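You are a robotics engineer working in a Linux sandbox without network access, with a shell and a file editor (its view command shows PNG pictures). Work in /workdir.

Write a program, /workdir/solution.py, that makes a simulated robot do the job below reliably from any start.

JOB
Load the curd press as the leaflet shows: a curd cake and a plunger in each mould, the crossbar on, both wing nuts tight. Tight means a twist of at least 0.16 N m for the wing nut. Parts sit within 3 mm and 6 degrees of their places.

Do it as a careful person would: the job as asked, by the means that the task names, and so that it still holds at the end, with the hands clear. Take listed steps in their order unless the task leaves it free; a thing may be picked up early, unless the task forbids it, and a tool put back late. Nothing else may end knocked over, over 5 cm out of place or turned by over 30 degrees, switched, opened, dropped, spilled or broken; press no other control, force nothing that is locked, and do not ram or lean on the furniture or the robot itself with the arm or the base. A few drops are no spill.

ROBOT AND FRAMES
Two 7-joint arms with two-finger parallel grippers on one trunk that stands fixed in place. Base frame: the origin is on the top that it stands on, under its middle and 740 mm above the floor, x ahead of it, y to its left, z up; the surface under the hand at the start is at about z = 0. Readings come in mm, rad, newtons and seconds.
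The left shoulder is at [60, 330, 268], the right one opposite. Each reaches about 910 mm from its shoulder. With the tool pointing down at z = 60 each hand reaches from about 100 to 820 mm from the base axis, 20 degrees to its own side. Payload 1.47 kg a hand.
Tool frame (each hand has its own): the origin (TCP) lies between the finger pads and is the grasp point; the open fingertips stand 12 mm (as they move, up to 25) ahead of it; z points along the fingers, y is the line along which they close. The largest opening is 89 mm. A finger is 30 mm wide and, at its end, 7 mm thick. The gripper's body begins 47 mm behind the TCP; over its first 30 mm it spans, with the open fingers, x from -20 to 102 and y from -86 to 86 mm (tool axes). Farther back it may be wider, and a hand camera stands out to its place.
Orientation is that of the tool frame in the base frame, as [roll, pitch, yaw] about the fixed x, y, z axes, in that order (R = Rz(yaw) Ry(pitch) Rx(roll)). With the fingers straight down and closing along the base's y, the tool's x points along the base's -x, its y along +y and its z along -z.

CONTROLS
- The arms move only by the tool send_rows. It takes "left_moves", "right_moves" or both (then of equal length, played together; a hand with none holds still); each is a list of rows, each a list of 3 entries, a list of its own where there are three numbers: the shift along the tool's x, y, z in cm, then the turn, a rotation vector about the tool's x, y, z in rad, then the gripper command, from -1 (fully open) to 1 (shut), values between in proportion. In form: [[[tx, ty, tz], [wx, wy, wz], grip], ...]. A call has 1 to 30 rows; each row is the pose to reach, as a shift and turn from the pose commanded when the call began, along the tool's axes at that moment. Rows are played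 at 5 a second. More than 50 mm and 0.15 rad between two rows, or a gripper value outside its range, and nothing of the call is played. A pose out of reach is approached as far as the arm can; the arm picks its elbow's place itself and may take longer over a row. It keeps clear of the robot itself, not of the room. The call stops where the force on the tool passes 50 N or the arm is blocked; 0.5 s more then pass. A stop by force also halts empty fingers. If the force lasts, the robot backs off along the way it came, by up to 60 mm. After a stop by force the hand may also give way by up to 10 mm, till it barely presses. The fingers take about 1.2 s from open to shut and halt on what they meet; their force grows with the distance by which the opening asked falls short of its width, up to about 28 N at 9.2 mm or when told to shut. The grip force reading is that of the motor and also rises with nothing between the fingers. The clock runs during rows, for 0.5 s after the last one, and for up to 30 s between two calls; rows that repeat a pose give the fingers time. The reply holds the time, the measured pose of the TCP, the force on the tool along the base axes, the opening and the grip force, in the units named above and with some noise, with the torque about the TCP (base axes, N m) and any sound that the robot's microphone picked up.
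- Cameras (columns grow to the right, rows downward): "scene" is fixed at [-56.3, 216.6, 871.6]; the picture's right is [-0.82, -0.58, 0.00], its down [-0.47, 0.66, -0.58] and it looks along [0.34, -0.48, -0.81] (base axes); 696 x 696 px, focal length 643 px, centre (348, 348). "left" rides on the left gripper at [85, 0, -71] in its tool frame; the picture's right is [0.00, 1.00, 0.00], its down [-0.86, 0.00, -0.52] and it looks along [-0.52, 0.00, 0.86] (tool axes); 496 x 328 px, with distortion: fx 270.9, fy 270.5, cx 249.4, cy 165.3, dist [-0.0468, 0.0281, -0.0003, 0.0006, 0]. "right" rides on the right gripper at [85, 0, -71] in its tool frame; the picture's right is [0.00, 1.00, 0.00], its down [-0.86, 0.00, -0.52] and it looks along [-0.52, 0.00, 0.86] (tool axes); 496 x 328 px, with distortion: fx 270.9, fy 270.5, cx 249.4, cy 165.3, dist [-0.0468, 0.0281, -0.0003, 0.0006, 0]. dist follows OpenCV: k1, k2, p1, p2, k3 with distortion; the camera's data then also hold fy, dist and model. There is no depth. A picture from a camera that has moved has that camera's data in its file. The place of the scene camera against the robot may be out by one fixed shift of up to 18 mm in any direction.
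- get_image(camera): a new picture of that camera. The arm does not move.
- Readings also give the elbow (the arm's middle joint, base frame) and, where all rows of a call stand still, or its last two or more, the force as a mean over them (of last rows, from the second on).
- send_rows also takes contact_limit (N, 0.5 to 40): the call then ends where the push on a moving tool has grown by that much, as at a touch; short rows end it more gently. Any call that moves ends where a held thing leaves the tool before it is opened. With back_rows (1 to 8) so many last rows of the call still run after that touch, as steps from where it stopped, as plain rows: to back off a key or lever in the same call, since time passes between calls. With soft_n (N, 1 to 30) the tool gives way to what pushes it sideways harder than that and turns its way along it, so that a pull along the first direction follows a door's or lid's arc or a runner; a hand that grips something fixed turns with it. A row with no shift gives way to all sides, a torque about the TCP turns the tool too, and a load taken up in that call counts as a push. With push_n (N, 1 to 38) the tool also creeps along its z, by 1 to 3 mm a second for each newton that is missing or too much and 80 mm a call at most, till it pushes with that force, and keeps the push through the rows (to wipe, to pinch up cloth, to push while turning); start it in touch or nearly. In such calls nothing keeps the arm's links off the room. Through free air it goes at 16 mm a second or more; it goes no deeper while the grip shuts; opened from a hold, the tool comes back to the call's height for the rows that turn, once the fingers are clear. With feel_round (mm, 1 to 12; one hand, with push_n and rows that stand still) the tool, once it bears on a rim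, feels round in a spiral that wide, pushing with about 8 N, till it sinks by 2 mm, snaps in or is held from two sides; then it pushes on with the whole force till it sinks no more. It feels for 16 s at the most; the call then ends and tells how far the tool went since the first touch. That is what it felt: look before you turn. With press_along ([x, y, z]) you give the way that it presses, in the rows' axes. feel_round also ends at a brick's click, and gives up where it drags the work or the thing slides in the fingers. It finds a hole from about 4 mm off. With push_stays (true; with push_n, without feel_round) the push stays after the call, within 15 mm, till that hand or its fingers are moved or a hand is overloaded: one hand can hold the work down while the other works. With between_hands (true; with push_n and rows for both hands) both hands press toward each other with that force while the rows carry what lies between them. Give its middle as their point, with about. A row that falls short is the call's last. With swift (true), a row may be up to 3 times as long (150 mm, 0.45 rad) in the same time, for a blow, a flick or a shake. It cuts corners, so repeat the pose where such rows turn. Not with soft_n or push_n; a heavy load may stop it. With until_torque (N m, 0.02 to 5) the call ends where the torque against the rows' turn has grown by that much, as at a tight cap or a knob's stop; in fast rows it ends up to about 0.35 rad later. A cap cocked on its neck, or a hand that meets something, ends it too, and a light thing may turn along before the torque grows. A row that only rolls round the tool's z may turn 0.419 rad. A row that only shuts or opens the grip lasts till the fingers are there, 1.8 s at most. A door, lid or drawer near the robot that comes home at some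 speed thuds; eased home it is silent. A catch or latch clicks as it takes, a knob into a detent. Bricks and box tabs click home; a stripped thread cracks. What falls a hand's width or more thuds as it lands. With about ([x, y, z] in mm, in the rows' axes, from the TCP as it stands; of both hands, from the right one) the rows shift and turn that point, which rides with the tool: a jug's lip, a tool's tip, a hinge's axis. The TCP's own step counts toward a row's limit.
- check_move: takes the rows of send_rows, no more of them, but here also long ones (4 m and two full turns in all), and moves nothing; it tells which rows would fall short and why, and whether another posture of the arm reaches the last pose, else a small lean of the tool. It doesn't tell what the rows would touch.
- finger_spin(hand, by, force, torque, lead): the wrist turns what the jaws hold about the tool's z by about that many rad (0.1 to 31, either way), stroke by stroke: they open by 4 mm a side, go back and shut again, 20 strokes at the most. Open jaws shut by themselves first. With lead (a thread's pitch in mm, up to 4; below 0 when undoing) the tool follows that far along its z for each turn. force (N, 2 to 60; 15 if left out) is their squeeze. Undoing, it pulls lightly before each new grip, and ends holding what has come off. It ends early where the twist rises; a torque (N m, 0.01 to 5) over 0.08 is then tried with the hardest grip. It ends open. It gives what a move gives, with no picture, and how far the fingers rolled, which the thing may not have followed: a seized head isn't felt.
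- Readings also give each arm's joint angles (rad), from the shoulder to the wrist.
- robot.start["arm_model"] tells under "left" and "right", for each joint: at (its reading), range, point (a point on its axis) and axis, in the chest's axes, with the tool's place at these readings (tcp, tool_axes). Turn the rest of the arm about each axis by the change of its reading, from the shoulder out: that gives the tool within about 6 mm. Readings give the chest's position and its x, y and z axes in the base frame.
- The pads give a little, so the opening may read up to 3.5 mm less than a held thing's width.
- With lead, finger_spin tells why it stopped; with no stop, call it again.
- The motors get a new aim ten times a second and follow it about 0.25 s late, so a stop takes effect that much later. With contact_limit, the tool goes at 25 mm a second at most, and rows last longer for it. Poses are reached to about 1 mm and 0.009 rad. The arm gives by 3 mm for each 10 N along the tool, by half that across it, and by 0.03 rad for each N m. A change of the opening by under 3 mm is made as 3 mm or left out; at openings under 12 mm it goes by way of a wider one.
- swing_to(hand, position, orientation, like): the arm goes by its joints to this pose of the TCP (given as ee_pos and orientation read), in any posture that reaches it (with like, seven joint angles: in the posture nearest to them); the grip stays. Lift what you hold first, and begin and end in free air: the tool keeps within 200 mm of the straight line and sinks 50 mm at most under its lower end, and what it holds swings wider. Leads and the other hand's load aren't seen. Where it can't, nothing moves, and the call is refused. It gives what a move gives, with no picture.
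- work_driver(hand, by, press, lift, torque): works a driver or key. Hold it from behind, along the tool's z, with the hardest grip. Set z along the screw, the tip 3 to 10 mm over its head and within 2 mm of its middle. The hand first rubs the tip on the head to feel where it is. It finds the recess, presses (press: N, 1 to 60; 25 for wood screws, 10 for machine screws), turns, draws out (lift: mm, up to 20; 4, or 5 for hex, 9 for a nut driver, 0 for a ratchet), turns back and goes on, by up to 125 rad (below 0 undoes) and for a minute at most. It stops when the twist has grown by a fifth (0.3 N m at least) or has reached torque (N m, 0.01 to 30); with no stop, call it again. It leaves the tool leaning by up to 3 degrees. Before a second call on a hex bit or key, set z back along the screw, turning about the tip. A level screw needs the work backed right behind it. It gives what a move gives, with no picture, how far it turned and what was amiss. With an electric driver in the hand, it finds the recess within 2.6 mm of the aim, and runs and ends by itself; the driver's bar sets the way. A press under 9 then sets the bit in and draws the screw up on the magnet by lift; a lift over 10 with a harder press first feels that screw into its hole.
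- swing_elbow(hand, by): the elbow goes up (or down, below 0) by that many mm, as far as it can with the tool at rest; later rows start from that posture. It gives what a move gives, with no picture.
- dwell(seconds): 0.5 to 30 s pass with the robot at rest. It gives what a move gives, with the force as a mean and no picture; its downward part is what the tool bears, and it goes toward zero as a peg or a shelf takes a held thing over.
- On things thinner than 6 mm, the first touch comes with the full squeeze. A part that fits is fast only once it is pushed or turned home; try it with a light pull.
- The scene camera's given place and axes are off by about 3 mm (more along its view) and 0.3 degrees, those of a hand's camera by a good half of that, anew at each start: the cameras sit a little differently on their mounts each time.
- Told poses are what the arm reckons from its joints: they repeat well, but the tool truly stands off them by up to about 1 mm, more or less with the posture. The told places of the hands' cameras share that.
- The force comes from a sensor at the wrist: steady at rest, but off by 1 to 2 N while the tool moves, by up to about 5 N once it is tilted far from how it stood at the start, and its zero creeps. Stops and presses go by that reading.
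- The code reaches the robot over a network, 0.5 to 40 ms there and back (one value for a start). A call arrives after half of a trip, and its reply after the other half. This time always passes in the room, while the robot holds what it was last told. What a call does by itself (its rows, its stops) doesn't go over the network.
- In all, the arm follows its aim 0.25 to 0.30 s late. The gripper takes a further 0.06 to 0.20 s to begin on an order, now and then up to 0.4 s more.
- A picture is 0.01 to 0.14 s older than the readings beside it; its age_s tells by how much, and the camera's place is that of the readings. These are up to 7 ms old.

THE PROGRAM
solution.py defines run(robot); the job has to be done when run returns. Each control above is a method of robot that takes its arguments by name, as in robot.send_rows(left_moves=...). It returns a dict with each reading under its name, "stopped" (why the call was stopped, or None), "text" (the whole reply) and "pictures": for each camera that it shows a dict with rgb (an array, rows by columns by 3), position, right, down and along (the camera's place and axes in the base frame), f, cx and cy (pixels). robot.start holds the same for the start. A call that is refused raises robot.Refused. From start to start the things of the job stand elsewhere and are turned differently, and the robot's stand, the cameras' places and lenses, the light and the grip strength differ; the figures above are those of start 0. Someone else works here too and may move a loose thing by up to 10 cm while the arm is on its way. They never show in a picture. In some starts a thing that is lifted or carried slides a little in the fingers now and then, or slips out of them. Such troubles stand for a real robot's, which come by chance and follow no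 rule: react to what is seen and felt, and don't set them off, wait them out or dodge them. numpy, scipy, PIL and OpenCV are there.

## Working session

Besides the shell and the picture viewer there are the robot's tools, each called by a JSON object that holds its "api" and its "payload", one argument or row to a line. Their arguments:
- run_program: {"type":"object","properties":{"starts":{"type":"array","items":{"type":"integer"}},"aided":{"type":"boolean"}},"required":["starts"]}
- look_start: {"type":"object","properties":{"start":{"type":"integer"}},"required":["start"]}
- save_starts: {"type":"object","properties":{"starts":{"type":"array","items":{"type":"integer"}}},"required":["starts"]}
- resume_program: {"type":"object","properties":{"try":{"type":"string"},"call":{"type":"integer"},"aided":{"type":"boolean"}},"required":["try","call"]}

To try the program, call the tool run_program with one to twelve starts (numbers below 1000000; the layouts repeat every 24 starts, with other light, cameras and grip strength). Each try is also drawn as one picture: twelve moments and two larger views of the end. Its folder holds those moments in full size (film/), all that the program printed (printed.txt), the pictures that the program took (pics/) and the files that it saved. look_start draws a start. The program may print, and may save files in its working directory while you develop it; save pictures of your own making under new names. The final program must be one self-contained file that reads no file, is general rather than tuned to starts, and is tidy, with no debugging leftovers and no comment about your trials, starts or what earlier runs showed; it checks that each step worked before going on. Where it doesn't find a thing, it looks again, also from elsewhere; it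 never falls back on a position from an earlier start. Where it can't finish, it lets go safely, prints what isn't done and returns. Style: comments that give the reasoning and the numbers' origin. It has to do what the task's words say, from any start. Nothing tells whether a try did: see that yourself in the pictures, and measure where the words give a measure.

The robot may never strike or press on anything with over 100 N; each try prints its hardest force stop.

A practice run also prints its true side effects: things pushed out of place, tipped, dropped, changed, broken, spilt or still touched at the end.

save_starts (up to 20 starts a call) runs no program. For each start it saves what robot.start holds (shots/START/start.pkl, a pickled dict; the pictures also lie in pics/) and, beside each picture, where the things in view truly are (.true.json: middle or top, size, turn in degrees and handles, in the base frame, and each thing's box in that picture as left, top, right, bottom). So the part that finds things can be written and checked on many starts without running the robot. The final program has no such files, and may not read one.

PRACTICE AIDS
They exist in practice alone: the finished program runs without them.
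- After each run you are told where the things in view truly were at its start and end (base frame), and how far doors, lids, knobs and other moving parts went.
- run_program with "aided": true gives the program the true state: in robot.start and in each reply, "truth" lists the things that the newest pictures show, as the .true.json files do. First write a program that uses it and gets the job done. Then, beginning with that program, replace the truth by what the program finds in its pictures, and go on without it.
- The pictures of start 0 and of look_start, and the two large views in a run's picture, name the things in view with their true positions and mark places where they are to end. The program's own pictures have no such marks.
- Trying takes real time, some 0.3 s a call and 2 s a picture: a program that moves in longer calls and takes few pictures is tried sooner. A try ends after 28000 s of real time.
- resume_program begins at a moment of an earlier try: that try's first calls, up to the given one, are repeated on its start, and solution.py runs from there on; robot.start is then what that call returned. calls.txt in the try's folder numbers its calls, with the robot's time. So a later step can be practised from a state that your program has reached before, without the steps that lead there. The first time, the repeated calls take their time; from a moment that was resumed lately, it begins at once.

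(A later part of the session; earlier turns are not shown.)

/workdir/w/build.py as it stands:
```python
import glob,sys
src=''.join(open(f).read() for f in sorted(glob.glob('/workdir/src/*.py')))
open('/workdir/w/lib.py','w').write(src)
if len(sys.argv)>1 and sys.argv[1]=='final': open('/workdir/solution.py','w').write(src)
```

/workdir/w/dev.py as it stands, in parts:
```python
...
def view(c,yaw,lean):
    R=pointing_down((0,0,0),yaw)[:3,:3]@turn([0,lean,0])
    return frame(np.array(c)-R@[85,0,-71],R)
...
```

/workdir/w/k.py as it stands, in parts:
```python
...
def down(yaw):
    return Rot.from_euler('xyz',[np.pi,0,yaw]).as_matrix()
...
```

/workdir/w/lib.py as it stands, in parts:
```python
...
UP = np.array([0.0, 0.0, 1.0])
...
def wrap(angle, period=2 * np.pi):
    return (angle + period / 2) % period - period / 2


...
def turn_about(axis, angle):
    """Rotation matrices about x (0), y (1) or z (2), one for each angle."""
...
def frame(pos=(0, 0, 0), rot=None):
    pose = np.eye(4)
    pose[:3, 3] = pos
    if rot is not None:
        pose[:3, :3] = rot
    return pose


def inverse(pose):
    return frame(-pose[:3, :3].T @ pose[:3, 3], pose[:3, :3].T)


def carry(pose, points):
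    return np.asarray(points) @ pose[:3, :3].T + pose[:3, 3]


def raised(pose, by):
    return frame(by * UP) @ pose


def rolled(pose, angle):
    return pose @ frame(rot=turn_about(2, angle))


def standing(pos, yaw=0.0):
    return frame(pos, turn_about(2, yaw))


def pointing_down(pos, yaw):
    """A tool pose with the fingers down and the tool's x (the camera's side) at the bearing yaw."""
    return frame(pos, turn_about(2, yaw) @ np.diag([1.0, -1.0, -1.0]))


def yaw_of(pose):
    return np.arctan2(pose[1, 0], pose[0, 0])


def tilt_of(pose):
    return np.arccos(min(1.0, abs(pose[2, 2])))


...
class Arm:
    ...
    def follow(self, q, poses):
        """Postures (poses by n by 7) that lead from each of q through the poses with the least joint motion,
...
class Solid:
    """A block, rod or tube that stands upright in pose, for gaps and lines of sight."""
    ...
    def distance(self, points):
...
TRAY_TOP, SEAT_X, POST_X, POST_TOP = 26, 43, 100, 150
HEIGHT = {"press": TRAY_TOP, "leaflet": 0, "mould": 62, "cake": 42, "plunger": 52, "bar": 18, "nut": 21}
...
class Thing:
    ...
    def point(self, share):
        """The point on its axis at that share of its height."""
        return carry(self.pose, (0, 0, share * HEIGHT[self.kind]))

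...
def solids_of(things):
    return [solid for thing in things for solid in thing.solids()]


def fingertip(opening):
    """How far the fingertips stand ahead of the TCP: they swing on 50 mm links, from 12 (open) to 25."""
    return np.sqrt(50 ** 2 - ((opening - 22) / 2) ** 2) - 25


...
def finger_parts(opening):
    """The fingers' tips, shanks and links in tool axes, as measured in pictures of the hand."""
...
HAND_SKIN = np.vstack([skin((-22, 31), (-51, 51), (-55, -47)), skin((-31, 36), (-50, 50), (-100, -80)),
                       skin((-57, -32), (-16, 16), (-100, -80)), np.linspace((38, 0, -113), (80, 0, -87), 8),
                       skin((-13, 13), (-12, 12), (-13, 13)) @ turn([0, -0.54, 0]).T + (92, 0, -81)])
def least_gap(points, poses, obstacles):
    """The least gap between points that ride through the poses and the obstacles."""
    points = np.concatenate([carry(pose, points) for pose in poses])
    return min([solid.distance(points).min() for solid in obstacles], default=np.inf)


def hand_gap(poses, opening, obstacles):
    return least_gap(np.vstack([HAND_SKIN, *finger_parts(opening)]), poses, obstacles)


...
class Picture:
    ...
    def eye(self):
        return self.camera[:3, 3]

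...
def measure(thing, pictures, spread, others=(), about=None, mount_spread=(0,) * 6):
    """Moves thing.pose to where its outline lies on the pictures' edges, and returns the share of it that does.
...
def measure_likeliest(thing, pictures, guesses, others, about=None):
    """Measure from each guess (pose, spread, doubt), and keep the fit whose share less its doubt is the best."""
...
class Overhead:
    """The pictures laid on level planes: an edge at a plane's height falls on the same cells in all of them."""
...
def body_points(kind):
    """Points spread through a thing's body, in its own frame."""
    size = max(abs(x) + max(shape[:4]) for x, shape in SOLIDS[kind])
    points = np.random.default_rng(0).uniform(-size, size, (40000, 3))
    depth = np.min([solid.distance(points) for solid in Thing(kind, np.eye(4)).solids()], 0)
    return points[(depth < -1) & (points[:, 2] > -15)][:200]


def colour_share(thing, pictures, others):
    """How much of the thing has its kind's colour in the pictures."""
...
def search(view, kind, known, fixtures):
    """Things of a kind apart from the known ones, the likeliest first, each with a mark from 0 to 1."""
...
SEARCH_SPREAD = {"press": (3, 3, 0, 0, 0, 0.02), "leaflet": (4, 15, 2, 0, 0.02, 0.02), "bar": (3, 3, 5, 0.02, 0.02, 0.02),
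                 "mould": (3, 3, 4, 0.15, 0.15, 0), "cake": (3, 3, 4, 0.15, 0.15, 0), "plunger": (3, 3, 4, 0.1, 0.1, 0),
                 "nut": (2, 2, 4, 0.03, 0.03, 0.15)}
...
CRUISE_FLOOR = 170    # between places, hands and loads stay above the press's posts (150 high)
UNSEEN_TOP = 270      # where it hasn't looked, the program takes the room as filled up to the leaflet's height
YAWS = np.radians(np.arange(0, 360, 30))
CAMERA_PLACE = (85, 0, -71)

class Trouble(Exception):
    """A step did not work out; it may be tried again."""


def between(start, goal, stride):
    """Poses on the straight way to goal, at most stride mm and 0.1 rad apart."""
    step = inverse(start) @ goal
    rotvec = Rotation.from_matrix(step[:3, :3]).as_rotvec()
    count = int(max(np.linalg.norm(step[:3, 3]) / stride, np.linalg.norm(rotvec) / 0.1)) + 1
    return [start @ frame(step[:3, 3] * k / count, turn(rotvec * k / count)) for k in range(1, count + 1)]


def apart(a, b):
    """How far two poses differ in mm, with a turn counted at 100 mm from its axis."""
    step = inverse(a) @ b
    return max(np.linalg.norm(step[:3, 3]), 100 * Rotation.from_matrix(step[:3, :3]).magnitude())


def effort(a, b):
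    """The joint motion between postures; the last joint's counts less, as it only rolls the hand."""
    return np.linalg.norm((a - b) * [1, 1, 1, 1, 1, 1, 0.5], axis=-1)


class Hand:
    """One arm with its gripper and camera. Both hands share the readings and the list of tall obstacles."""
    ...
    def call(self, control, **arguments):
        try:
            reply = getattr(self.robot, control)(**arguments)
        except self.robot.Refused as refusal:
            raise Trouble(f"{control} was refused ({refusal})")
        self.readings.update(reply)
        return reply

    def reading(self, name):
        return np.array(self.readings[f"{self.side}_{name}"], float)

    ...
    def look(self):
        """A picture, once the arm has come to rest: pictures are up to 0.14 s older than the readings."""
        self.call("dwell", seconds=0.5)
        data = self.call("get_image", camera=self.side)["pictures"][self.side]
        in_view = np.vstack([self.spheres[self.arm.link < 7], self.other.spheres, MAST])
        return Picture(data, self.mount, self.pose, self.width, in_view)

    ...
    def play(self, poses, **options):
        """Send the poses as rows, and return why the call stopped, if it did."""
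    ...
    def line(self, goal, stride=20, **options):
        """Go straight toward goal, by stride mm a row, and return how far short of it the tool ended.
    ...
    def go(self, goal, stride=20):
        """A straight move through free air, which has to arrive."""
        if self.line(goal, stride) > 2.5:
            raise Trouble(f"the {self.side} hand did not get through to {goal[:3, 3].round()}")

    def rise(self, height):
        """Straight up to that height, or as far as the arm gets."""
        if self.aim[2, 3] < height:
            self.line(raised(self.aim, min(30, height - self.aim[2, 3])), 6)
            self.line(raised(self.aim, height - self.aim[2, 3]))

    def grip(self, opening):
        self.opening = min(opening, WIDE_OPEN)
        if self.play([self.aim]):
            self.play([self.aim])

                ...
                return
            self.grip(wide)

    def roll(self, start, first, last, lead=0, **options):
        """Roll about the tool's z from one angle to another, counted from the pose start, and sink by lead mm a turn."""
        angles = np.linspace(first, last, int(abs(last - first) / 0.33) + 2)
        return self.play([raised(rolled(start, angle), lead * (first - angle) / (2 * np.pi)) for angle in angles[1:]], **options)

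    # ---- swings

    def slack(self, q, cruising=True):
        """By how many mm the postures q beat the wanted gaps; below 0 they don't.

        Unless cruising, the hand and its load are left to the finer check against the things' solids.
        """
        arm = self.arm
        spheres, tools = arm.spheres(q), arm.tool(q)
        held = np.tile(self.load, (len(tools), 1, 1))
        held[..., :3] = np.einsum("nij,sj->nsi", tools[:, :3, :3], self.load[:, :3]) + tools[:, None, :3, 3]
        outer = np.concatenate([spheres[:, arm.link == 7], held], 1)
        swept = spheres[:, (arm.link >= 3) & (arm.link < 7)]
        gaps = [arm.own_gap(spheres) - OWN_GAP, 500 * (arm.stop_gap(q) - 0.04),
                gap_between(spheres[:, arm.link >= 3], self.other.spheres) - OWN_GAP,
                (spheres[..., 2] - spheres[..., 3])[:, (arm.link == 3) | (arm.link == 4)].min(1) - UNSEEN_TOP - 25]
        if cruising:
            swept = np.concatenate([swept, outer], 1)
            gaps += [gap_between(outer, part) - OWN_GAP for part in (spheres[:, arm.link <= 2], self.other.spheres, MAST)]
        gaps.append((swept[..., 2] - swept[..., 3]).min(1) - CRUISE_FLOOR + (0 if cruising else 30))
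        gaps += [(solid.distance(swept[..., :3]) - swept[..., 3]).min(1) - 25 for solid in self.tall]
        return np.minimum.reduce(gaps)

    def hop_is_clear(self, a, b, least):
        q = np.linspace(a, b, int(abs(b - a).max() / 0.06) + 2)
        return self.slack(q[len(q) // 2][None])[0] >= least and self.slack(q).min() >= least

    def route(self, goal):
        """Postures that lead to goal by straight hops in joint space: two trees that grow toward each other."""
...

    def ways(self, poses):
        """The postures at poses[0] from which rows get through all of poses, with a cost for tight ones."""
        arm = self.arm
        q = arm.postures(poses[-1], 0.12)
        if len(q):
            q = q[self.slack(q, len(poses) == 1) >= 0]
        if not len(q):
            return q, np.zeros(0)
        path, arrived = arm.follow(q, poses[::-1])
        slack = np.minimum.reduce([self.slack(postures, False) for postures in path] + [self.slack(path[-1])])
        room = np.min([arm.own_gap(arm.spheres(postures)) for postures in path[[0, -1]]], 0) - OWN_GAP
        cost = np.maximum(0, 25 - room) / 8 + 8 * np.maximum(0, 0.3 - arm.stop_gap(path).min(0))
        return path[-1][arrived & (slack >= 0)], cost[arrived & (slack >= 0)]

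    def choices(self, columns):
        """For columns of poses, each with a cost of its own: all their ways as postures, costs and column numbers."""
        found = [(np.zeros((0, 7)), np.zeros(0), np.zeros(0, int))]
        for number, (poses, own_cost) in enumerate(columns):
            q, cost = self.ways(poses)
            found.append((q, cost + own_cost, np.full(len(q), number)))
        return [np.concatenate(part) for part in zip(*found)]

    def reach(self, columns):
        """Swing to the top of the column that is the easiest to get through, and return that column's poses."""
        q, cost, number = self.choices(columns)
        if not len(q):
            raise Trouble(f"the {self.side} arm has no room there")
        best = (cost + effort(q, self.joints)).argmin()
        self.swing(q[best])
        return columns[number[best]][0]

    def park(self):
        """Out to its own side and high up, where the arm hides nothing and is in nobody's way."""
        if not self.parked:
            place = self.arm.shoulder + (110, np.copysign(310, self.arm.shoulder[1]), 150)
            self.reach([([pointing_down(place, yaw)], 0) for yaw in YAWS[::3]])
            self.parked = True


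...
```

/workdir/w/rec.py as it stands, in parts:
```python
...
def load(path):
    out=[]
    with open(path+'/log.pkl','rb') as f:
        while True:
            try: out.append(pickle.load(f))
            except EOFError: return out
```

```bash
cd /workdir && python3 - <<'EOF'
p='src/f_motion.py'; s=open(p).read()
s=s.replace('''class Trouble(Exception):
    """A step did not work out; it may be tried again."""
''','''class Trouble(Exception):
    """A step did not work out; it may be tried again."""


class Missing(Trouble):
    """A thing is not where it was believed to be, so the table has to be looked over anew."""
''')
s=s.replace('''def effort(a, b):
    """The joint motion between postures; the last joint's counts less, as it only rolls the hand."""
    return np.linalg.norm((a - b) * [1, 1, 1, 1, 1, 1, 0.5], axis=-1)
''','''def effort(a, b, loaded=False):
    """The joint motion between postures; the last joint's counts less, as it only rolls the hand.

    Bending the wrist over to its other side swings the hand up level, which is not done with a load.
    """
    flip = np.where(a[..., 5] * b[..., 5] < 0, np.inf if loaded else 1, 0)
    return np.linalg.norm((a - b) * [1, 1, 1, 1, 1, 1, 0.5], axis=-1) + flip
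''')
a=s.index('    def roll(self'); b=s.index('    # ---- swings')
s=s[:a]+'''    def roll(self, angle, **options):
        """Roll about the tool's z, in the long rows that are allowed for that."""
        return self.play([rolled(self.aim, by) for by in np.linspace(0, angle, int(abs(angle) / 0.33) + 2)[1:]], **options)

'''+s[b:]
s=s.replace('''        gaps += [(solid.distance(swept[..., :3]) - swept[..., 3]).min(1) - 25 for solid in self.tall]
''','''        gaps += [(solid.distance(swept[..., :3]) - swept[..., 3]).min(1) - 25 for solid in self.tall]
        if len(self.load):
            gaps.append(200 * (-tools[:, 2, 2] - np.cos(LOAD_TILT)))
''')
s=s.replace('''YAWS = np.radians''','''LOAD_TILT = 0.9       # how far a hand with a load may lean
YAWS = np.radians''')
a=s.index('    def hop_is_clear'); b=s.index('    def ways(')
s=s[:a]+'''    def route(self, goal, shunned):
        """Postures that lead to goal by straight lines in joint space: two trees that grow toward each other."""
        start = self.joints
        least = min(0, self.slack(np.array([start, goal])).min()) - 2
        shunned = [(q, 0.5 * min(1, effort(q, start), effort(q, goal))) for q in shunned]

        def is_clear(a, b):
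            q = np.linspace(a, b, int(abs(b - a).max() / 0.06) + 2)
            return (all(effort(q, bad).min() >= room for bad, room in shunned)
                    and self.slack(q[len(q) // 2][None])[0] >= least and self.slack(q).min() >= least)

        if is_clear(start, goal):
            return [start, goal]
        trees = [[[start]], [[goal]]]
        for attempt in range(1500):
            grown, other = trees[attempt % 2], trees[1 - attempt % 2]
            aim = start + self.random.random(7) * (goal - start) + self.random.normal(0, 0.25 + attempt / 1000, 7)
            aim = np.clip(aim, self.arm.low + 0.1, self.arm.high - 0.1)
            branch = min(grown, key=lambda path: np.linalg.norm(path[-1] - aim))
            aim = branch[-1] + (aim - branch[-1]) * min(1, 1.0 / np.linalg.norm(aim - branch[-1]))
            if not is_clear(branch[-1], aim):
                continue
            grown.append(branch + [aim])
            partner = min(other, key=lambda path: np.linalg.norm(path[-1] - aim))
            if is_clear(aim, partner[-1]):
                path = (grown[-1] + partner[::-1])[::-1 if attempt % 2 else 1]
                corners, at = [start], 0
                while at < len(path) - 1:
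                    at = next(i for i in range(len(path) - 1, at, -1) if i == at + 1 or is_clear(path[at], path[i]))
                    corners.append(path[at])
                return corners
        raise Trouble(f"no clear way for the {self.side} arm")

    def hops(self, corners):
        """The route cut into hops over which the tool bows out by 40 mm at most, so that swing_to takes them as they are."""
        for a, b in itertools.pairwise(corners):
            first, middle, last = self.arm.tool(np.linspace(a, b, 3))[:, :3, 3]
            count = max(abs(b - a).max() / 1.2, np.sqrt(np.linalg.norm(middle - (first + last) / 2) / 40))
            yield from np.linspace(a, b, int(count) + 2)[1:]

    def hop(self, q):
        """One swing_to; False if the robot refuses it."""
        pose = self.arm.tool(q)[0]
        for _ in range(5):
            try:
                stopped = self.call("swing_to", hand=self.side, position=pose[:3, 3].tolist(), like=q.tolist(),
                                    orientation=Rotation.from_matrix(pose[:3, :3]).as_euler("xyz").tolist())["stopped"]
            except Trouble:      # it may stand too near itself for a swing: rows can still lead out of that
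                self.line(between(self.aim, pose, 25)[0])
                return False
            self.aim = self.pose if stopped else pose
            if not stopped:
                return True
            if "left the tool" not in stopped:
                break
        raise Trouble(f"the {self.side} arm was {stopped}")

    def swing(self, goal):
        """Take the arm to the posture goal; round a posture that the robot refuses it tries another route."""
        self.parked, shunned = False, []
        for _ in range(6):
            refused = next((q for q in self.hops(self.route(goal, shunned)) if not self.hop(q)), None)
            if refused is None:
                return
            shunned.append(refused)
        raise Trouble(f"the {self.side} arm finds no way")

'''+s[b:]
s=s.replace('''        q, cost, number = self.choices(columns)
        if not len(q):
            raise Trouble(f"the {self.side} arm has no room there")
        best = (cost + effort(q, self.joints)).argmin()
        self.swing(q[best])
        return columns[number[best]][0]
''','''        q, cost, number = self.choices(columns)
        cost = cost + effort(q, self.joints, len(self.load))
        if not np.isfinite(cost).any():
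            raise Trouble(f"the {self.side} arm has no room there")
        self.swing(q[cost.argmin()])
        return columns[number[cost.argmin()]][0]
''')
open(p,'w').write(s)
EOF
python3 --version
cat > src/g_job.py <<'EOF'


# ---------------------------------------------------------------- the job

# The leaflet's order, with the places of the parts' feet in the press's frame: each stands on the one before.
STEPS = [("mould", (SEAT_X, 0, TRAY_TOP)), ("mould", (-SEAT_X, 0, TRAY_TOP)),
         ("cake", (SEAT_X, 0, TRAY_TOP)), ("cake", (-SEAT_X, 0, TRAY_TOP)),
         ("plunger", (SEAT_X, 0, 68)), ("plunger", (-SEAT_X, 0, 68)),
         ("bar", (0, 0, 120)), ("nut", (POST_X, 0, 138)), ("nut", (-POST_X, 0, 138))]

# width: between the fingers when held; asked: the opening asked; opened: the same with about 6 mm of air to each side;
# tips: the fingertips' height over the foot; offsets: the grip's distance from the middle, away from the camera;
# enters: the foot's height over its place when it first meets something; leaves: the same when it is let go.
Handling = collections.namedtuple("Handling", "width asked opened tips offsets enters leaves")
HANDLING = {
    "mould": Handling(59, 0, 73, 37, (0,), 5, 0),
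    # A cake gives: at 44 mm it is held with 3 N, half of what would dent it.
    "cake": Handling(44.5, 44, 63, 24, (0,), 62, 0),
    "plunger": Handling(22.7, 0, 42, 30, (0,), 20, 0),
    # Off its middle, so that one of its holes is in the picture.
    "bar": Handling(32, 0, 47, 1.5, (30, 70), 30, 0),
    # Across the wings' tips, which leaves the bore in view. It sinks onto the post till the thread begins.
    "nut": Handling(41.6, 0, 55, 6, (0,), 12, 7.3)}
HOVER_FOOT = CRUISE_FLOOR + 15      # the height of a carried part's foot
HOLDING_FORCE = 0.7                 # empty fingers read up to 0.3 N, and on a soft cake 1.4 or more
SURE = 0.4                          # things in view match with 0.5 to 0.9 of their outline, mere clutter with 0.3
# Where a part catches on a rim or a post it is tried to the sides, by steps that the posts' tapered tips take up.
ASIDES = 1.2 * np.array([(0, 0), (0, 0), (1, 0), (-1, 0), (0, 1), (0, -1), (1, 1), (-1, -1), (1, -1), (-1, 1)])

# What stands low on the table of the robot itself: the mast's foot and plate, and the arms' columns with their flanges.
ROBOT_FEET = [Solid(np.eye(4), 48, 48, 0, 85, True), Solid(np.eye(4), 72, 27, 85, 105),
              *[Solid(frame((60, y, 0)), radius, radius, 0, top, True) for y in (330, -330) for radius, top in ((65, 15), (48, 160))]]

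RING_PLAY = 1.3                         # how far a mould can slide in its ring on the tray
HUB_GRIP = 138 + 4 + fingertip(17)      # the TCP's height with the fingertips round a nut's hub, 4 mm over the bar
TWIST = 0.3                             # N m: the 0.16 asked, the thread's friction and three times the reading's noise


def looking_down(eye, yaw):
    """A tool pose that leans so that the camera, at eye, looks nearly straight down."""
    rot = pointing_down((0, 0, 0), yaw)[:3, :3] @ turn_about(1, 0.45)
    return frame(eye - rot @ CAMERA_PLACE, rot)


def upright(thing):
    """Its pose stood straight under its top, which is what pictures from above show best."""
    return standing(thing.point(1) - HEIGHT[thing.kind] * UP, yaw_of(thing.pose))


def contact_of(kind, offset=0):
    """The middle of the pads' contact in the frame of the part that they hold, with the tool's axes."""
    contact = pointing_down((-offset, 0, (HANDLING[kind].tips + HEIGHT[kind]) / 2), 0)
    return rolled(contact, np.pi / 2) if kind == "nut" else contact


def tcp_to_contact(kind):
    handling = HANDLING[kind]
    return frame((0, 0, fingertip(handling.width) - (HEIGHT[kind] - handling.tips) / 2))


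def hold_of(kind, offset=0, lean=0):
    """The tool's pose in the frame of the part that it holds."""
    return contact_of(kind, offset) @ frame(rot=turn_about(1, lean)) @ inverse(tcp_to_contact(kind))


def yaws_of(kind):
    """The turns about its axis that leave a part as it was."""
    return YAWS[::6] if kind in ("bar", "nut") else YAWS


def spread_of(kind, shift, tilt):
    return shift, shift, shift, *(tilt * (0.3 if kind == "bar" else 1),) * 2, {"bar": shift / 150, "nut": shift / 20}.get(kind, 0)


def release_pose(kind, goal, in_hand):
    """The tool's pose for letting go of a part over goal, and from how far above it the last, slow way begins."""
    handling = HANDLING[kind]
    tool = goal @ inverse(in_hand)
    lift = handling.leaves
    if kind == "cake":      # the fingers don't fit into the mould: they stop 2 mm over its rim, and the cake drops
        lift = goal[2, 3] + HEIGHT["mould"] + 2 - carry(tool, np.vstack(finger_parts(handling.width)))[:, 2].min()
    return raised(tool, lift), handling.enters + 10 - lift


def load_spheres(kind, in_hand):
    return np.c_[carry(in_hand, body_points(kind)[:40]), np.full(40, 8)]


class Job:
    def __init__(self, robot):
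        readings, self.tall = dict(robot.start), [Solid(np.eye(4), 2000, 2000, 0, UNSEEN_TOP)]
        self.hand, idle = Hand(robot, "right", readings, self.tall), Hand(robot, "left", readings, self.tall)
        self.hand.other, idle.other = idle, self.hand
        self.press, self.leaflet = None, []
        self.loose, self.placed = [], []
        self.refuted = []                       # where a close look did not find the part that a survey had shown
        self.held = self.in_hand = None         # the part in the fingers, and its pose in the tool's frame
        self.stood = None                       # where the part stood that is on its way to the press
        self.done = self.failures = 0

    def use(self, hand):
        """One arm works at a time, while the other is parked."""
        hand.other.park()
        self.hand = hand
        return hand

    def things(self, but=None):
        return [thing for thing in [self.press] + self.leaflet + self.loose + self.placed if thing and thing is not but]

    def obstacles(self, but=None):
        return solids_of(self.things(but)) + ROBOT_FEET

    # ---- finding the parts

    def overview(self, eye):
        columns = [([looking_down(eye, yaw)], 0) for yaw in YAWS[3::6]]
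        for hand in (self.hand, self.hand.other):
            with contextlib.suppress(Trouble):
                self.use(hand).reach(columns)
                return [hand.look()]
        return []

    def look_round(self, point):
        """Pictures of a point from four sides."""
        hand, pictures = self.hand, []
        for yaw in yaw_of(hand.aim) + np.pi / 2 * np.arange(4):
            columns = [([pointing_down((*point[:2], height), yaw + by) @ frame((30, 0, 0))], 3 * abs(by))
                       for by in (0, 0.35, -0.35) for height in (225, 290)]
            with contextlib.suppress(Trouble):
                hand.reach(columns)
                pictures.append(hand.look())
        return pictures

    def best(self, view, kind, count):
        """Up to count things of a kind. The parts are laid out round the press, so far ones count for less."""
        ranked = []
        for mark, thing in search(view, kind, self.things(), ROBOT_FEET):
            if self.press:
                mark *= np.interp(np.linalg.norm((thing.pose - self.press.pose)[:2, 3]), (550, 750), (1, 0))
            if mark > 0.33:
                ranked.append((sum(np.linalg.norm(spot - thing.point(0.5)) < 12 for spot in self.refuted) - mark, thing))
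        return [thing for _, thing in sorted(ranked, key=lambda pair: pair[0])[:count]]

    def find_press(self, view):
        known = self.press
        if known:
            seen = Thing("press", known.pose)
            if measure(seen, view.pictures, SEARCH_SPREAD["press"], solids_of(self.placed)) < SURE:
                seen = next((thing for mark, thing in search(view, "press", self.leaflet, ROBOT_FEET) if mark > 0.25), seen)
            if apart(seen.pose, known.pose) > 8:      # its two ends look alike: it counts as turned the least
                self.move_press(rolled(seen.pose, np.pi * round((yaw_of(known.pose) - yaw_of(seen.pose)) / np.pi)))
        else:
            self.press = next(iter(self.best(view, "press", 1)), None)

    def survey(self):
        """Look over the table for the press, the leaflet and all parts still to go in; from elsewhere if one is missing."""
        wanted, pictures = collections.Counter(kind for kind, _ in STEPS[len(self.placed):]), []
        for x, shift in ((270, 0), (380, 90), (190, -90)):
            stations = [y + shift for y in (-500, -310, -120, 70, 260, 450)]
            stations = [y for y in stations if not self.press or abs(y - self.press.pose[1, 3]) < 420]
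            for y in sorted(stations, reverse=self.hand.side == "left"):
                pictures += self.overview(np.array([x, y, 480]))
            if not pictures:
                continue
            view, self.loose = Overhead(pictures), []
            self.find_press(view)
            self.leaflet = self.leaflet or self.best(view, "leaflet", 1)
            # Large things first: they rule out their own edges as parts of smaller ones.
            for kind in sorted(wanted, key=("bar", "mould", "plunger", "cake", "nut").index):
                self.loose += self.best(view, kind, wanted[kind])
            if self.press and self.leaflet and len(self.loose) == wanted.total():
                break
        if not self.press:
            raise Missing("the press is nowhere to be seen")
        # Hands may go low within 200 mm of the things found; beyond that they stay high.
        spots = np.array([thing.pose[:2, 3] for thing in self.loose + [self.press]] + [self.hand.pose[:2, 3]] * bool(self.done))
        low, high = spots.min(0) - 200, spots.max(0) + 200
        fence = [(0, low[1] - 1000), (0, high[1] + 1000), (high[0] + 1000, 0)]
        self.tall[:] = solids_of(self.leaflet) + [Solid(frame((x, y, 0)), 1000, 1000, 0, UNSEEN_TOP) for x, y in fence]

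    def calibrate(self):
        """The camera sits some 2 mm off its told place. Seen from all sides, the press shows by how much."""
        hand, press, others = self.hand, Thing("press", self.press.pose), solids_of(self.things(self.press))
        if hand.calibrated:
            return
        pictures = self.look_round(press.point(0))
        shares = [measure(press, pictures, (3, 3, 0, 0, 0, 0.01), others, None, (2,) * 3 + (0.004,) * 3) for _ in range(2)]
        if len(pictures) < 2 or shares[-1] < 0.5:
            hand.mount[:] = 0
            raise Missing(f"the {hand.side} camera does not see the press well")
        self.move_press(press.pose)
        hand.calibrated = True

    def move_press(self, pose):
        pose = standing((*pose[:2, 3], self.press.pose[2, 3]), yaw_of(pose))
        by = pose @ inverse(self.press.pose)
        for thing in [self.press] + self.placed:
            thing.pose = by @ thing.pose

    # ---- choosing a grip

    def column(self, kind, near, tool, foot, but=None):
        """The poses from cruising height down to near and on to tool, with a cost that grows as the fingers' room shrinks.

        foot is the height of the part's foot at the end.
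        """
        top = raised(near, max(HOVER_FOOT - foot - near[2, 3] + tool[2, 3], 5))
        gap = hand_gap(between(top, near, 15) + between(near, tool, 8), HANDLING[kind].opened, self.obstacles(but))
        cost = max(0, 14 - gap) / 3 + self.failures * self.hand.random.random()      # what has failed is tried another way
        return [([top] + between(top, near, 80) + [tool], cost)] if gap > 1.5 else []

    def pick_columns(self, thing, hold):
        # From afar a tilt is known to 5 degrees; on a board's edge (10 mm thick) a small part leans by twice that or more.
        kind, pose = thing.kind, upright(thing) if tilt_of(thing.pose) < 0.15 else thing.pose
        back = frame((0, 0, HANDLING[kind].tips - HEIGHT[kind] - 20))
        grasps = [rolled(pose, yaw) @ hold for yaw in yaws_of(kind)]
        return [column for grasp in grasps for column in self.column(kind, grasp @ back, grasp, pose[2, 3], thing)]

    def place_columns(self, kind, in_hand, place):
        """Columns that end where the part is let go. All but the bar may be turned at will."""
        columns = []
        for yaw in YAWS[::6] if kind == "bar" else np.r_[YAWS, YAWS + np.pi / 12]:
            tool, approach = release_pose(kind, rolled(self.press.pose @ frame(place), yaw), in_hand)
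            columns += self.column(kind, raised(tool, approach), tool, (tool @ in_hand)[2, 3])
        return columns

    def plan(self, kind, place):
        """The part, hold, posture and column for which picking and placing together take the least effort.

        The other hand takes over, or the hand leans against the part's axis, only where there is no room otherwise.
        """
        things = [thing for thing in self.loose if thing.kind == kind]
        all_leans = [(0,)] if kind == "bar" else [(0,), (0.3, -0.3)]
        for leans, hand in itertools.product(all_leans if things else [], (self.hand, self.hand.other)):
            self.use(hand)
            plans = []
            for offset, lean in itertools.product(HANDLING[kind].offsets, leans):
                hold = hold_of(kind, offset, lean)
                hand.load = load_spheres(kind, inverse(hold))
                there, cost_there, _ = hand.choices(self.place_columns(kind, inverse(hold), place))
                for thing in things:
                    columns = self.pick_columns(thing, hold)
                    here, cost, number = hand.choices(columns)
                    cost = cost + 0.4 * effort(here, hand.joints) + offset / 20
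                    cost += (cost_there + effort(here[:, None], there, True)).min(1, initial=np.inf)
                    plans += [(cost[i], thing, hold, here[i], columns[number[i]][0]) for i in np.flatnonzero(cost < np.inf)]
            hand.load = hand.load[:0]
            if plans:
                return min(plans, key=lambda plan: plan[0])[1:]
        raise Missing(f"no {kind} is in reach")

    # ---- picking

    def fetch(self, kind, place):
        thing, hold, posture, poses = self.plan(kind, place)
        hand = self.hand
        self.calibrate()
        hand.grip(HANDLING[kind].opened)
        hand.swing(posture)
        self.take(thing, hold, poses)
        self.loose.remove(thing)
        self.stood, hand.load = thing.pose, load_spheres(kind, self.in_hand)
        hand.rise(hand.aim[2, 3] + HOVER_FOOT - thing.pose[2, 3])

    def see_standing(self, thing, pictures, starts):
        """Measure a part that stands by itself, and return its share in the last picture.

        Its tilt is the least sure: it counts as upright unless that fits clearly worse.
        """
        kind, others, guesses = thing.kind, solids_of(self.things(thing)), []
        for pose in starts:
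            guesses += [(upright(Thing(kind, pose)), spread_of(kind, 4, 0), 0), (pose, spread_of(kind, 4, 0.15), 0.05)]
        measure_likeliest(thing, pictures, guesses, others)
        return measure(thing, pictures[-1:], (0.5, 0.5, 0.1, 0, 0, 0), others)

    def take(self, thing, hold, poses):
        """From the top of a column, go down to a part and close the fingers on it."""
        hand, kind = self.hand, thing.kind
        handling, pictures, starts = HANDLING[kind], [], []
        back, grasp = inverse(poses[-1]) @ poses[-2], poses[-1]
        # One look from cruising height and one from just above it, as it may have been moved meanwhile.
        for _ in range(2):
            pictures.append(hand.look())
            starts.append(thing.pose)
            if self.see_standing(thing, pictures, starts) < SURE:
                thing.pose = starts[0]
                self.refuted.append(thing.point(0.5))
                raise Missing(f"the {kind} is not where it was")
            yaw = yaw_of(inverse(thing.pose) @ grasp @ inverse(hold))
            thing.pose = rolled(thing.pose, np.pi * round(yaw / np.pi) if kind in ("bar", "nut") else yaw)
            grasp = thing.pose @ hold
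            if hand_gap(between(grasp @ back, grasp, 8), handling.opened, self.obstacles(thing)) < 0:
                raise Trouble(f"the {kind} stands so that this grip has no room")
            hand.go(grasp @ back)
        if hand.line(grasp, 3, contact_limit=5) > 4:
            raise Trouble(f"the fingers met something beside the {kind}")
        (hand.grip_softly if kind == "cake" else hand.grip)(handling.asked)
        if abs(hand.width - handling.width) > 3 or hand.reading("finger_force") < HOLDING_FORCE:
            raise Missing(f"the fingers did not close on the {kind}")
        self.held, self.in_hand = thing, inverse(hand.pose) @ thing.pose
        self.in_hand[1, 3] -= carry(self.in_hand, (0, 0, handling.tips))[1]      # closing has centred it

    def holds(self):
        hand = self.hand
        return abs(hand.width - HANDLING[self.held.kind].width) < 5 and hand.reading("finger_force") > HOLDING_FORCE

    def see_held(self):
        """A picture, and from it how the part now sits in the fingers."""
        hand, thing, kind = self.hand, Thing(self.held.kind, None), self.held.kind
        picture, tool = hand.look(), hand.pose
        if not self.holds():
            raise Missing(f"the {kind} slipped out")
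        if kind == "cake":
            thing.squash = np.array([1, (hand.width + 1) / 50, 1])
        # It may have slid down the fingers or pivoted between them. One picture tells depth and tilt poorly, so it
        # counts as unmoved unless that fits clearly worse; only a cake creeps, and only the bar sags.
        creep, turns = 1.5 if kind == "cake" else 0.2, {"bar": (0, 0.02, 0.01), "nut": (0, 0, 0.05)}.get(kind, (0, 0, 0))
        pose = tool @ self.in_hand
        guesses = [(pose, (1, 0.4, creep, *turns), 0), (raised(pose, -8), (1, 0.4, 6, *turns), 0.05),
                   (pose, (1.5, 0.4, 2, 0, 0.25, turns[2]), 0.1)]
        if measure_likeliest(thing, [picture], guesses, solids_of(self.things(self.held)), tool @ tcp_to_contact(kind)) < 0.3:
            raise Trouble(f"the {kind} sits askew in the fingers")
        self.in_hand = inverse(tool) @ thing.pose
        return picture

    # ---- placing

    def see_place(self, picture, kind, place):
        """The place as this very picture shows it, so that the errors of arm and camera cancel against the part's."""
        press = Thing("press", self.press.pose)
        beside = [Thing(self.held.kind, picture.tool @ self.in_hand)] if self.held else []
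        if measure(press, [picture], (1.5, 1.5, 0.3, 0, 0, 0.004), solids_of(self.things(self.press) + beside)) < 0.3:
            raise Missing("the press is not where it was")
        if apart(press.pose, self.press.pose) > 2:      # more than the measuring error: it has been nudged
            self.move_press(press.pose)
        goal = press.pose @ frame(place)
        if kind in ("cake", "plunger"):      # they go into the mould, which has some play in its ring
            mould = self.placed[self.done % 2]
            seen = Thing("mould", goal @ frame((0, 0, TRAY_TOP - place[2])))
            if measure(seen, [picture], (1.5, 1.5, 0.3, 0, 0, 0), solids_of(self.things(mould) + beside)) > SURE:
                goal[:2, 3] = seen.pose[:2, 3]
        return goal

    def align(self, kind, place):
        goal = self.see_place(self.see_held(), kind, place)
        yaw = yaw_of(inverse(goal) @ self.hand.pose @ self.in_hand)
        tool, approach = release_pose(kind, rolled(goal, np.pi * round(yaw / np.pi) if kind == "bar" else yaw), self.in_hand)
        if hand_gap([tool], HANDLING[kind].opened, self.obstacles()) < 1:
            raise Trouble(f"the {kind} has slid so far that the fingers would be in the way")
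        return tool, approach

    def lower(self, tool, approach, beyond):
        """Go down to tool, and by beyond farther, till the part touches. Return how far over tool that was."""
        hand = self.hand
        hand.go(raised(tool, approach - 5), 3)
        hand.line(raised(tool, -beyond), 1.2 if self.held.kind == "nut" else 2, contact_limit=3)
        return hand.aim[2, 3] - tool[2, 3]

    def goes_on(self, kind, tool, approach):
        """Lower the part onto its place, and tell whether it got there."""
        hand, before = self.hand, self.in_hand
        if kind == "nut":
            # On the post's tip it stands only 2 to 5 mm lower than on top of it, too little for the camera to tell:
            # a first touch with the hub's rim gives the top's height.
            beside = tool @ frame((0, 5, 0))
            top = self.lower(beside, approach, 3)
            hand.go(raised(beside, top + 4), 3)
            return self.lower(tool, top + 9, 5 - top) < top - 1.8
        if kind == "cake":
            # The mould's rim can turn a cake in the fingers with too little force to be felt, and inside the mould
            # too little of it shows: it is drawn out once more for a look.
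            arrived = self.lower(tool, approach, 0) < 2.5
            hand.go(raised(tool, approach), 4)
            self.see_held()
            if apart(before, self.in_hand) > 7:
                raise Trouble("the cake has shifted in the fingers")
            return arrived and self.lower(tool, approach, 0) < 2.5
        return self.lower(tool, approach, 3) < 2.5

    def put(self, kind, place):
        hand = self.hand
        self.see_held()
        hand.reach(self.place_columns(kind, self.in_hand, place))
        hand.go(raised(*self.align(kind, place)))
        for aside in ASIDES:
            tool, approach = self.align(kind, place)
            tool = frame((*aside, 0)) @ tool
            if self.goes_on(kind, tool, approach):
                break
            hand.go(raised(tool, approach), 4)
        else:
            raise Trouble(f"the {kind} will not go on")
        thing = self.seated(kind, place, yaw_of(tool @ self.in_hand))
        self.let_go()
        hand.rise(tool[2, 3] + 45)
        self.check(thing, place)
        self.placed.append(thing)
        self.stood = None
        hand.rise(CRUISE_FLOOR + 45)

    def seated(self, kind, place, yaw):
        return Thing(kind, standing(carry(self.press.pose, place) + HANDLING[kind].leaves * UP, yaw))

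    def let_go(self):
        hand = self.hand
        hand.grip(HANDLING[self.held.kind].opened)
        self.held, hand.load = None, hand.load[:0]

    def is_seated(self, thing, goal):
        """Whether it stands within the 3 mm and 6 degrees asked. A cake is brought to the middle afterwards."""
        off = thing.pose[:3, 3] - goal[:3, 3] - HANDLING[thing.kind].leaves * UP
        return np.hypot(*off[:2]) < (7 if thing.kind == "cake" else 3) and off[2] < 3.5 and tilt_of(thing.pose) < np.radians(6)

    def check(self, thing, place):
        picture, seen = self.hand.look(), Thing(thing.kind, thing.pose)
        share = measure(seen, [picture], spread_of(thing.kind, 1.5, 0.03), solids_of(self.things(thing)))
        if share < 0.3 or not self.is_seated(seen, self.see_place(picture, "", place)):
            raise Trouble(f"the {thing.kind} does not sit in its place")

    def centre_cake(self, place):
        """A falling cake bounces to the mould's wall and can drag the mould to its ring, over 3 mm in all.

        Led once round in its ring and back to the middle, the mould sweeps the cake to the middle as well.
        """
        hand, mould, hold = self.hand, self.placed[self.done % 2], hold_of("mould")
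        hand.grip(HANDLING["mould"].opened)
        try:
            self.take(mould, hold, hand.reach(self.pick_columns(mould, hold)))
            goal = self.see_place(self.see_held(), "mould", place)
            middle = frame((*(goal - hand.pose @ self.in_hand)[:2, 3], 0)) @ hand.pose
            hand.play([frame(turn_about(2, angle) @ (RING_PLAY, 0, 0)) @ middle for angle in np.arange(12) * np.pi / 5] + [middle] * 3)
            self.let_go()
        finally:
            mould.pose = self.seated("mould", place, 0).pose
        hand.rise(middle[2, 3] + 60)
        self.check(mould, place)
        hand.rise(CRUISE_FLOOR + 45)

    # ---- tightening

    def reach_nut(self, nut):
        """Take an open hand above a nut, in a posture that leaves the wrist half a turn and a bit clockwise."""
        for hand in (self.hand, self.hand.other):
            self.use(hand)
            found = []
            for yaw in YAWS:
                low = pointing_down((*nut.pose[:2, 3], HUB_GRIP), yaw)
                q, cost = hand.ways([raised(low, 55), low])
                if len(q) and least_gap(HAND_SKIN, [rolled(low, angle) for angle in YAWS[:7]], self.obstacles(nut)) > 10:
                    rolls = hand.arm.follow(q, [low])[0][0] + np.linspace(-0.1, np.pi + 0.2, 12)[:, None, None] * hand.arm.roll
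                    slack = hand.slack(rolls.reshape(-1, 7), False).reshape(12, -1).min(0)
                    cost = cost + effort(q, hand.joints) + np.maximum(0, 20 - slack) / 4 + self.failures * hand.random.random()
                    found += [(c, posture, low) for c, posture in zip(cost[slack >= 0], q[slack >= 0])]
            if found:
                _, posture, low = min(found, key=lambda way: way[0])
                self.calibrate()
                hand.grip(HANDLING["nut"].opened)
                hand.swing(posture)
                return low
        raise Trouble("no hand has room to turn the wing nut")

    def see_nut(self, nut, place):
        """A picture, and from it the turn and height of a nut on its post."""
        picture = self.hand.look()
        guesses = [(standing(carry(self.press.pose, place) + 4 * UP, yaw), (1, 1, 3, 0, 0, 0.3), 0) for yaw in YAWS[:6]]
        if measure_likeliest(nut, [picture], guesses, solids_of(self.things(nut))) < SURE:
            raise Trouble("the wing nut is not to be seen on its post")
        return picture

    def twist(self, pose):
        """Turn to pose, and return the mean torque with which the nut then holds against the hand."""
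        self.hand.play([pose] * 5)
        return self.hand.reading("moment")[2]

    def tighten(self, nut, place):
        """Run a nut down by half turns and then tighten it by feel.

        The fingers take it by the hub, so that their edges drive the wings: a grip on the wings' tips cams out.
        """
        low = self.reach_nut(nut)
        hand = self.hand
        low[:2, 3] = self.see_place(self.see_nut(nut, place), "nut", place)[:2, 3]
        angle = (yaw_of(low) - yaw_of(nut.pose)) % np.pi
        hand.go(raised(rolled(low, angle), 55))
        if hand.line(rolled(low, angle), 4, contact_limit=5) > 3:
            raise Trouble("the fingers met something beside the wing nut")
        zero, firm = self.twist(hand.aim), 0
        for _ in range(20):      # 12 half turns bring it down from the thread's start
            free = hand.reading("contact_force")
            hand.grip(0)
            if not 13 < hand.width < 21:
                raise Trouble("the fingers did not close on the wing nut's hub")
            stopped = hand.roll(np.pi - angle, until_torque=0.1)
            angle = wrap(yaw_of(low) - yaw_of(hand.aim) - np.pi / 2) + np.pi / 2
            # The arm gives by 0.15 mm for each N: the post's push tells where its middle is.
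            low[:2, 3] += 0.15 * (hand.reading("contact_force") - free)[:2]
            # Once it has come down, the torque grows by about 0.04 N m for each of these steps.
            while stopped and angle < np.pi + 0.1:
                angle += 0.06
                torque = self.twist(rolled(low, angle)) - zero
                # A torque that is enough but grows no more would mean that the press turns along.
                firm += torque > TWIST - 0.06
                if firm > 8 or torque > TWIST and self.twist(rolled(low, angle)) - zero > TWIST - 0.04:
                    hand.grip(HANDLING["nut"].opened)
                    hand.rise(HUB_GRIP + 50)
                    self.see_nut(nut, place)
                    if nut.pose[2, 3] > place[2] + 3.5:
                        raise Trouble("the wing nut is stuck above the bar")
                    return
            hand.grip(HANDLING["nut"].opened)
            hand.go(rolled(low, angle))
            hand.roll(-np.pi)
            angle -= np.pi
        raise Trouble("the wing nut does not get tight")

    # ---- mishaps

    def put_back(self):
        """Set the held part down where it stood; if there is no way there, on whatever is under it."""
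        hand, thing = self.hand, self.held
        with contextlib.suppress(Trouble):
            hand.rise(hand.aim[2, 3] + HOVER_FOOT - (hand.aim @ self.in_hand)[2, 3])
            tools = [rolled(self.stood, yaw) @ inverse(self.in_hand) for yaw in yaws_of(thing.kind)]
            hand.go(hand.reach([column for tool in tools
                                for column in self.column(thing.kind, raised(tool, 25), tool, self.stood[2, 3])])[-2])
        hand.line(raised(hand.aim, self.stood[2, 3] - 5 - (hand.aim @ self.in_hand)[2, 3]), 2, contact_limit=3)
        thing.pose, self.stood = hand.pose @ self.in_hand, None
        self.loose.append(thing)

    def clear_hand(self):
        """Put back what the hand still carries, open it and take it up."""
        hand = self.hand
        if self.held and self.stood is not None and self.holds():
            self.put_back()
        self.held, hand.load = None, hand.load[:0]
        hand.grip(max(hand.opening, hand.width + 14 * (hand.reading("finger_force") > HOLDING_FORCE)))
        hand.rise(CRUISE_FLOOR + 60)

    def look_at_place(self, kind, place):
        """A part that was let go or lost may have come to sit in its place after all, or stand askew there."""
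        thing = self.seated(kind, place, yaw_of(self.press.pose))
        pictures, seat = self.look_round(thing.point(0)), thing.pose
        starts = [raised(rolled(seat, yaw), lift) for yaw in (YAWS[:6] if kind == "nut" else [0]) for lift in (0, 10)]
        if pictures:
            self.see_standing(thing, pictures, starts)
            others = solids_of(self.things())
            if measure(thing, pictures, (0.1, 0.1, 0.1, 0, 0, 0), others) * colour_share(thing, pictures, others) > SURE:
                if self.is_seated(thing, self.press.pose @ frame(place)):
                    self.placed.append(self.seated(kind, place, yaw_of(thing.pose)))
                else:
                    self.loose.append(thing)
                return True
        return False

    # ---- the whole

    def step(self, kind, place):
        """One step of the leaflet, tried again after a mishap."""
        missing = not self.press
        for self.failures in range(10):
            try:
                if self.failures:
                    self.clear_hand()
                if self.stood is not None:
                    self.stood, missing = None, not self.look_at_place(kind, place)
                if missing:
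                    self.survey()
                    missing = False
                if len(self.placed) == self.done:
                    self.fetch(kind, place)
                    self.put(kind, place)
                if kind == "cake":
                    self.centre_cake(place)
                if kind == "nut":
                    self.tighten(self.placed[-1], place)
                return True
            except Trouble as trouble:
                print(f"{kind}: {trouble}")
                missing = missing or isinstance(trouble, Missing)
        return False

    def work(self):
        for hand in (self.hand, self.hand.other):
            hand.rise(UNSEEN_TOP + 70)
        while self.done < len(STEPS) and self.step(*STEPS[self.done]):
            self.done += 1
        with contextlib.suppress(Trouble):
            self.clear_hand()
            self.hand.park()
        left = ", ".join(kind for kind, _ in STEPS[self.done:])
        print(f"Not done: {left}." if left else "The press is loaded and both wing nuts are tight.")


def run(robot):
    Job(robot).work()
EOF
python3 w/build.py && python3 -m pyflakes w/lib.py 2>&1 | head
```

```text
Python 3.13.15
python3.13: No module named pyflakes
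```

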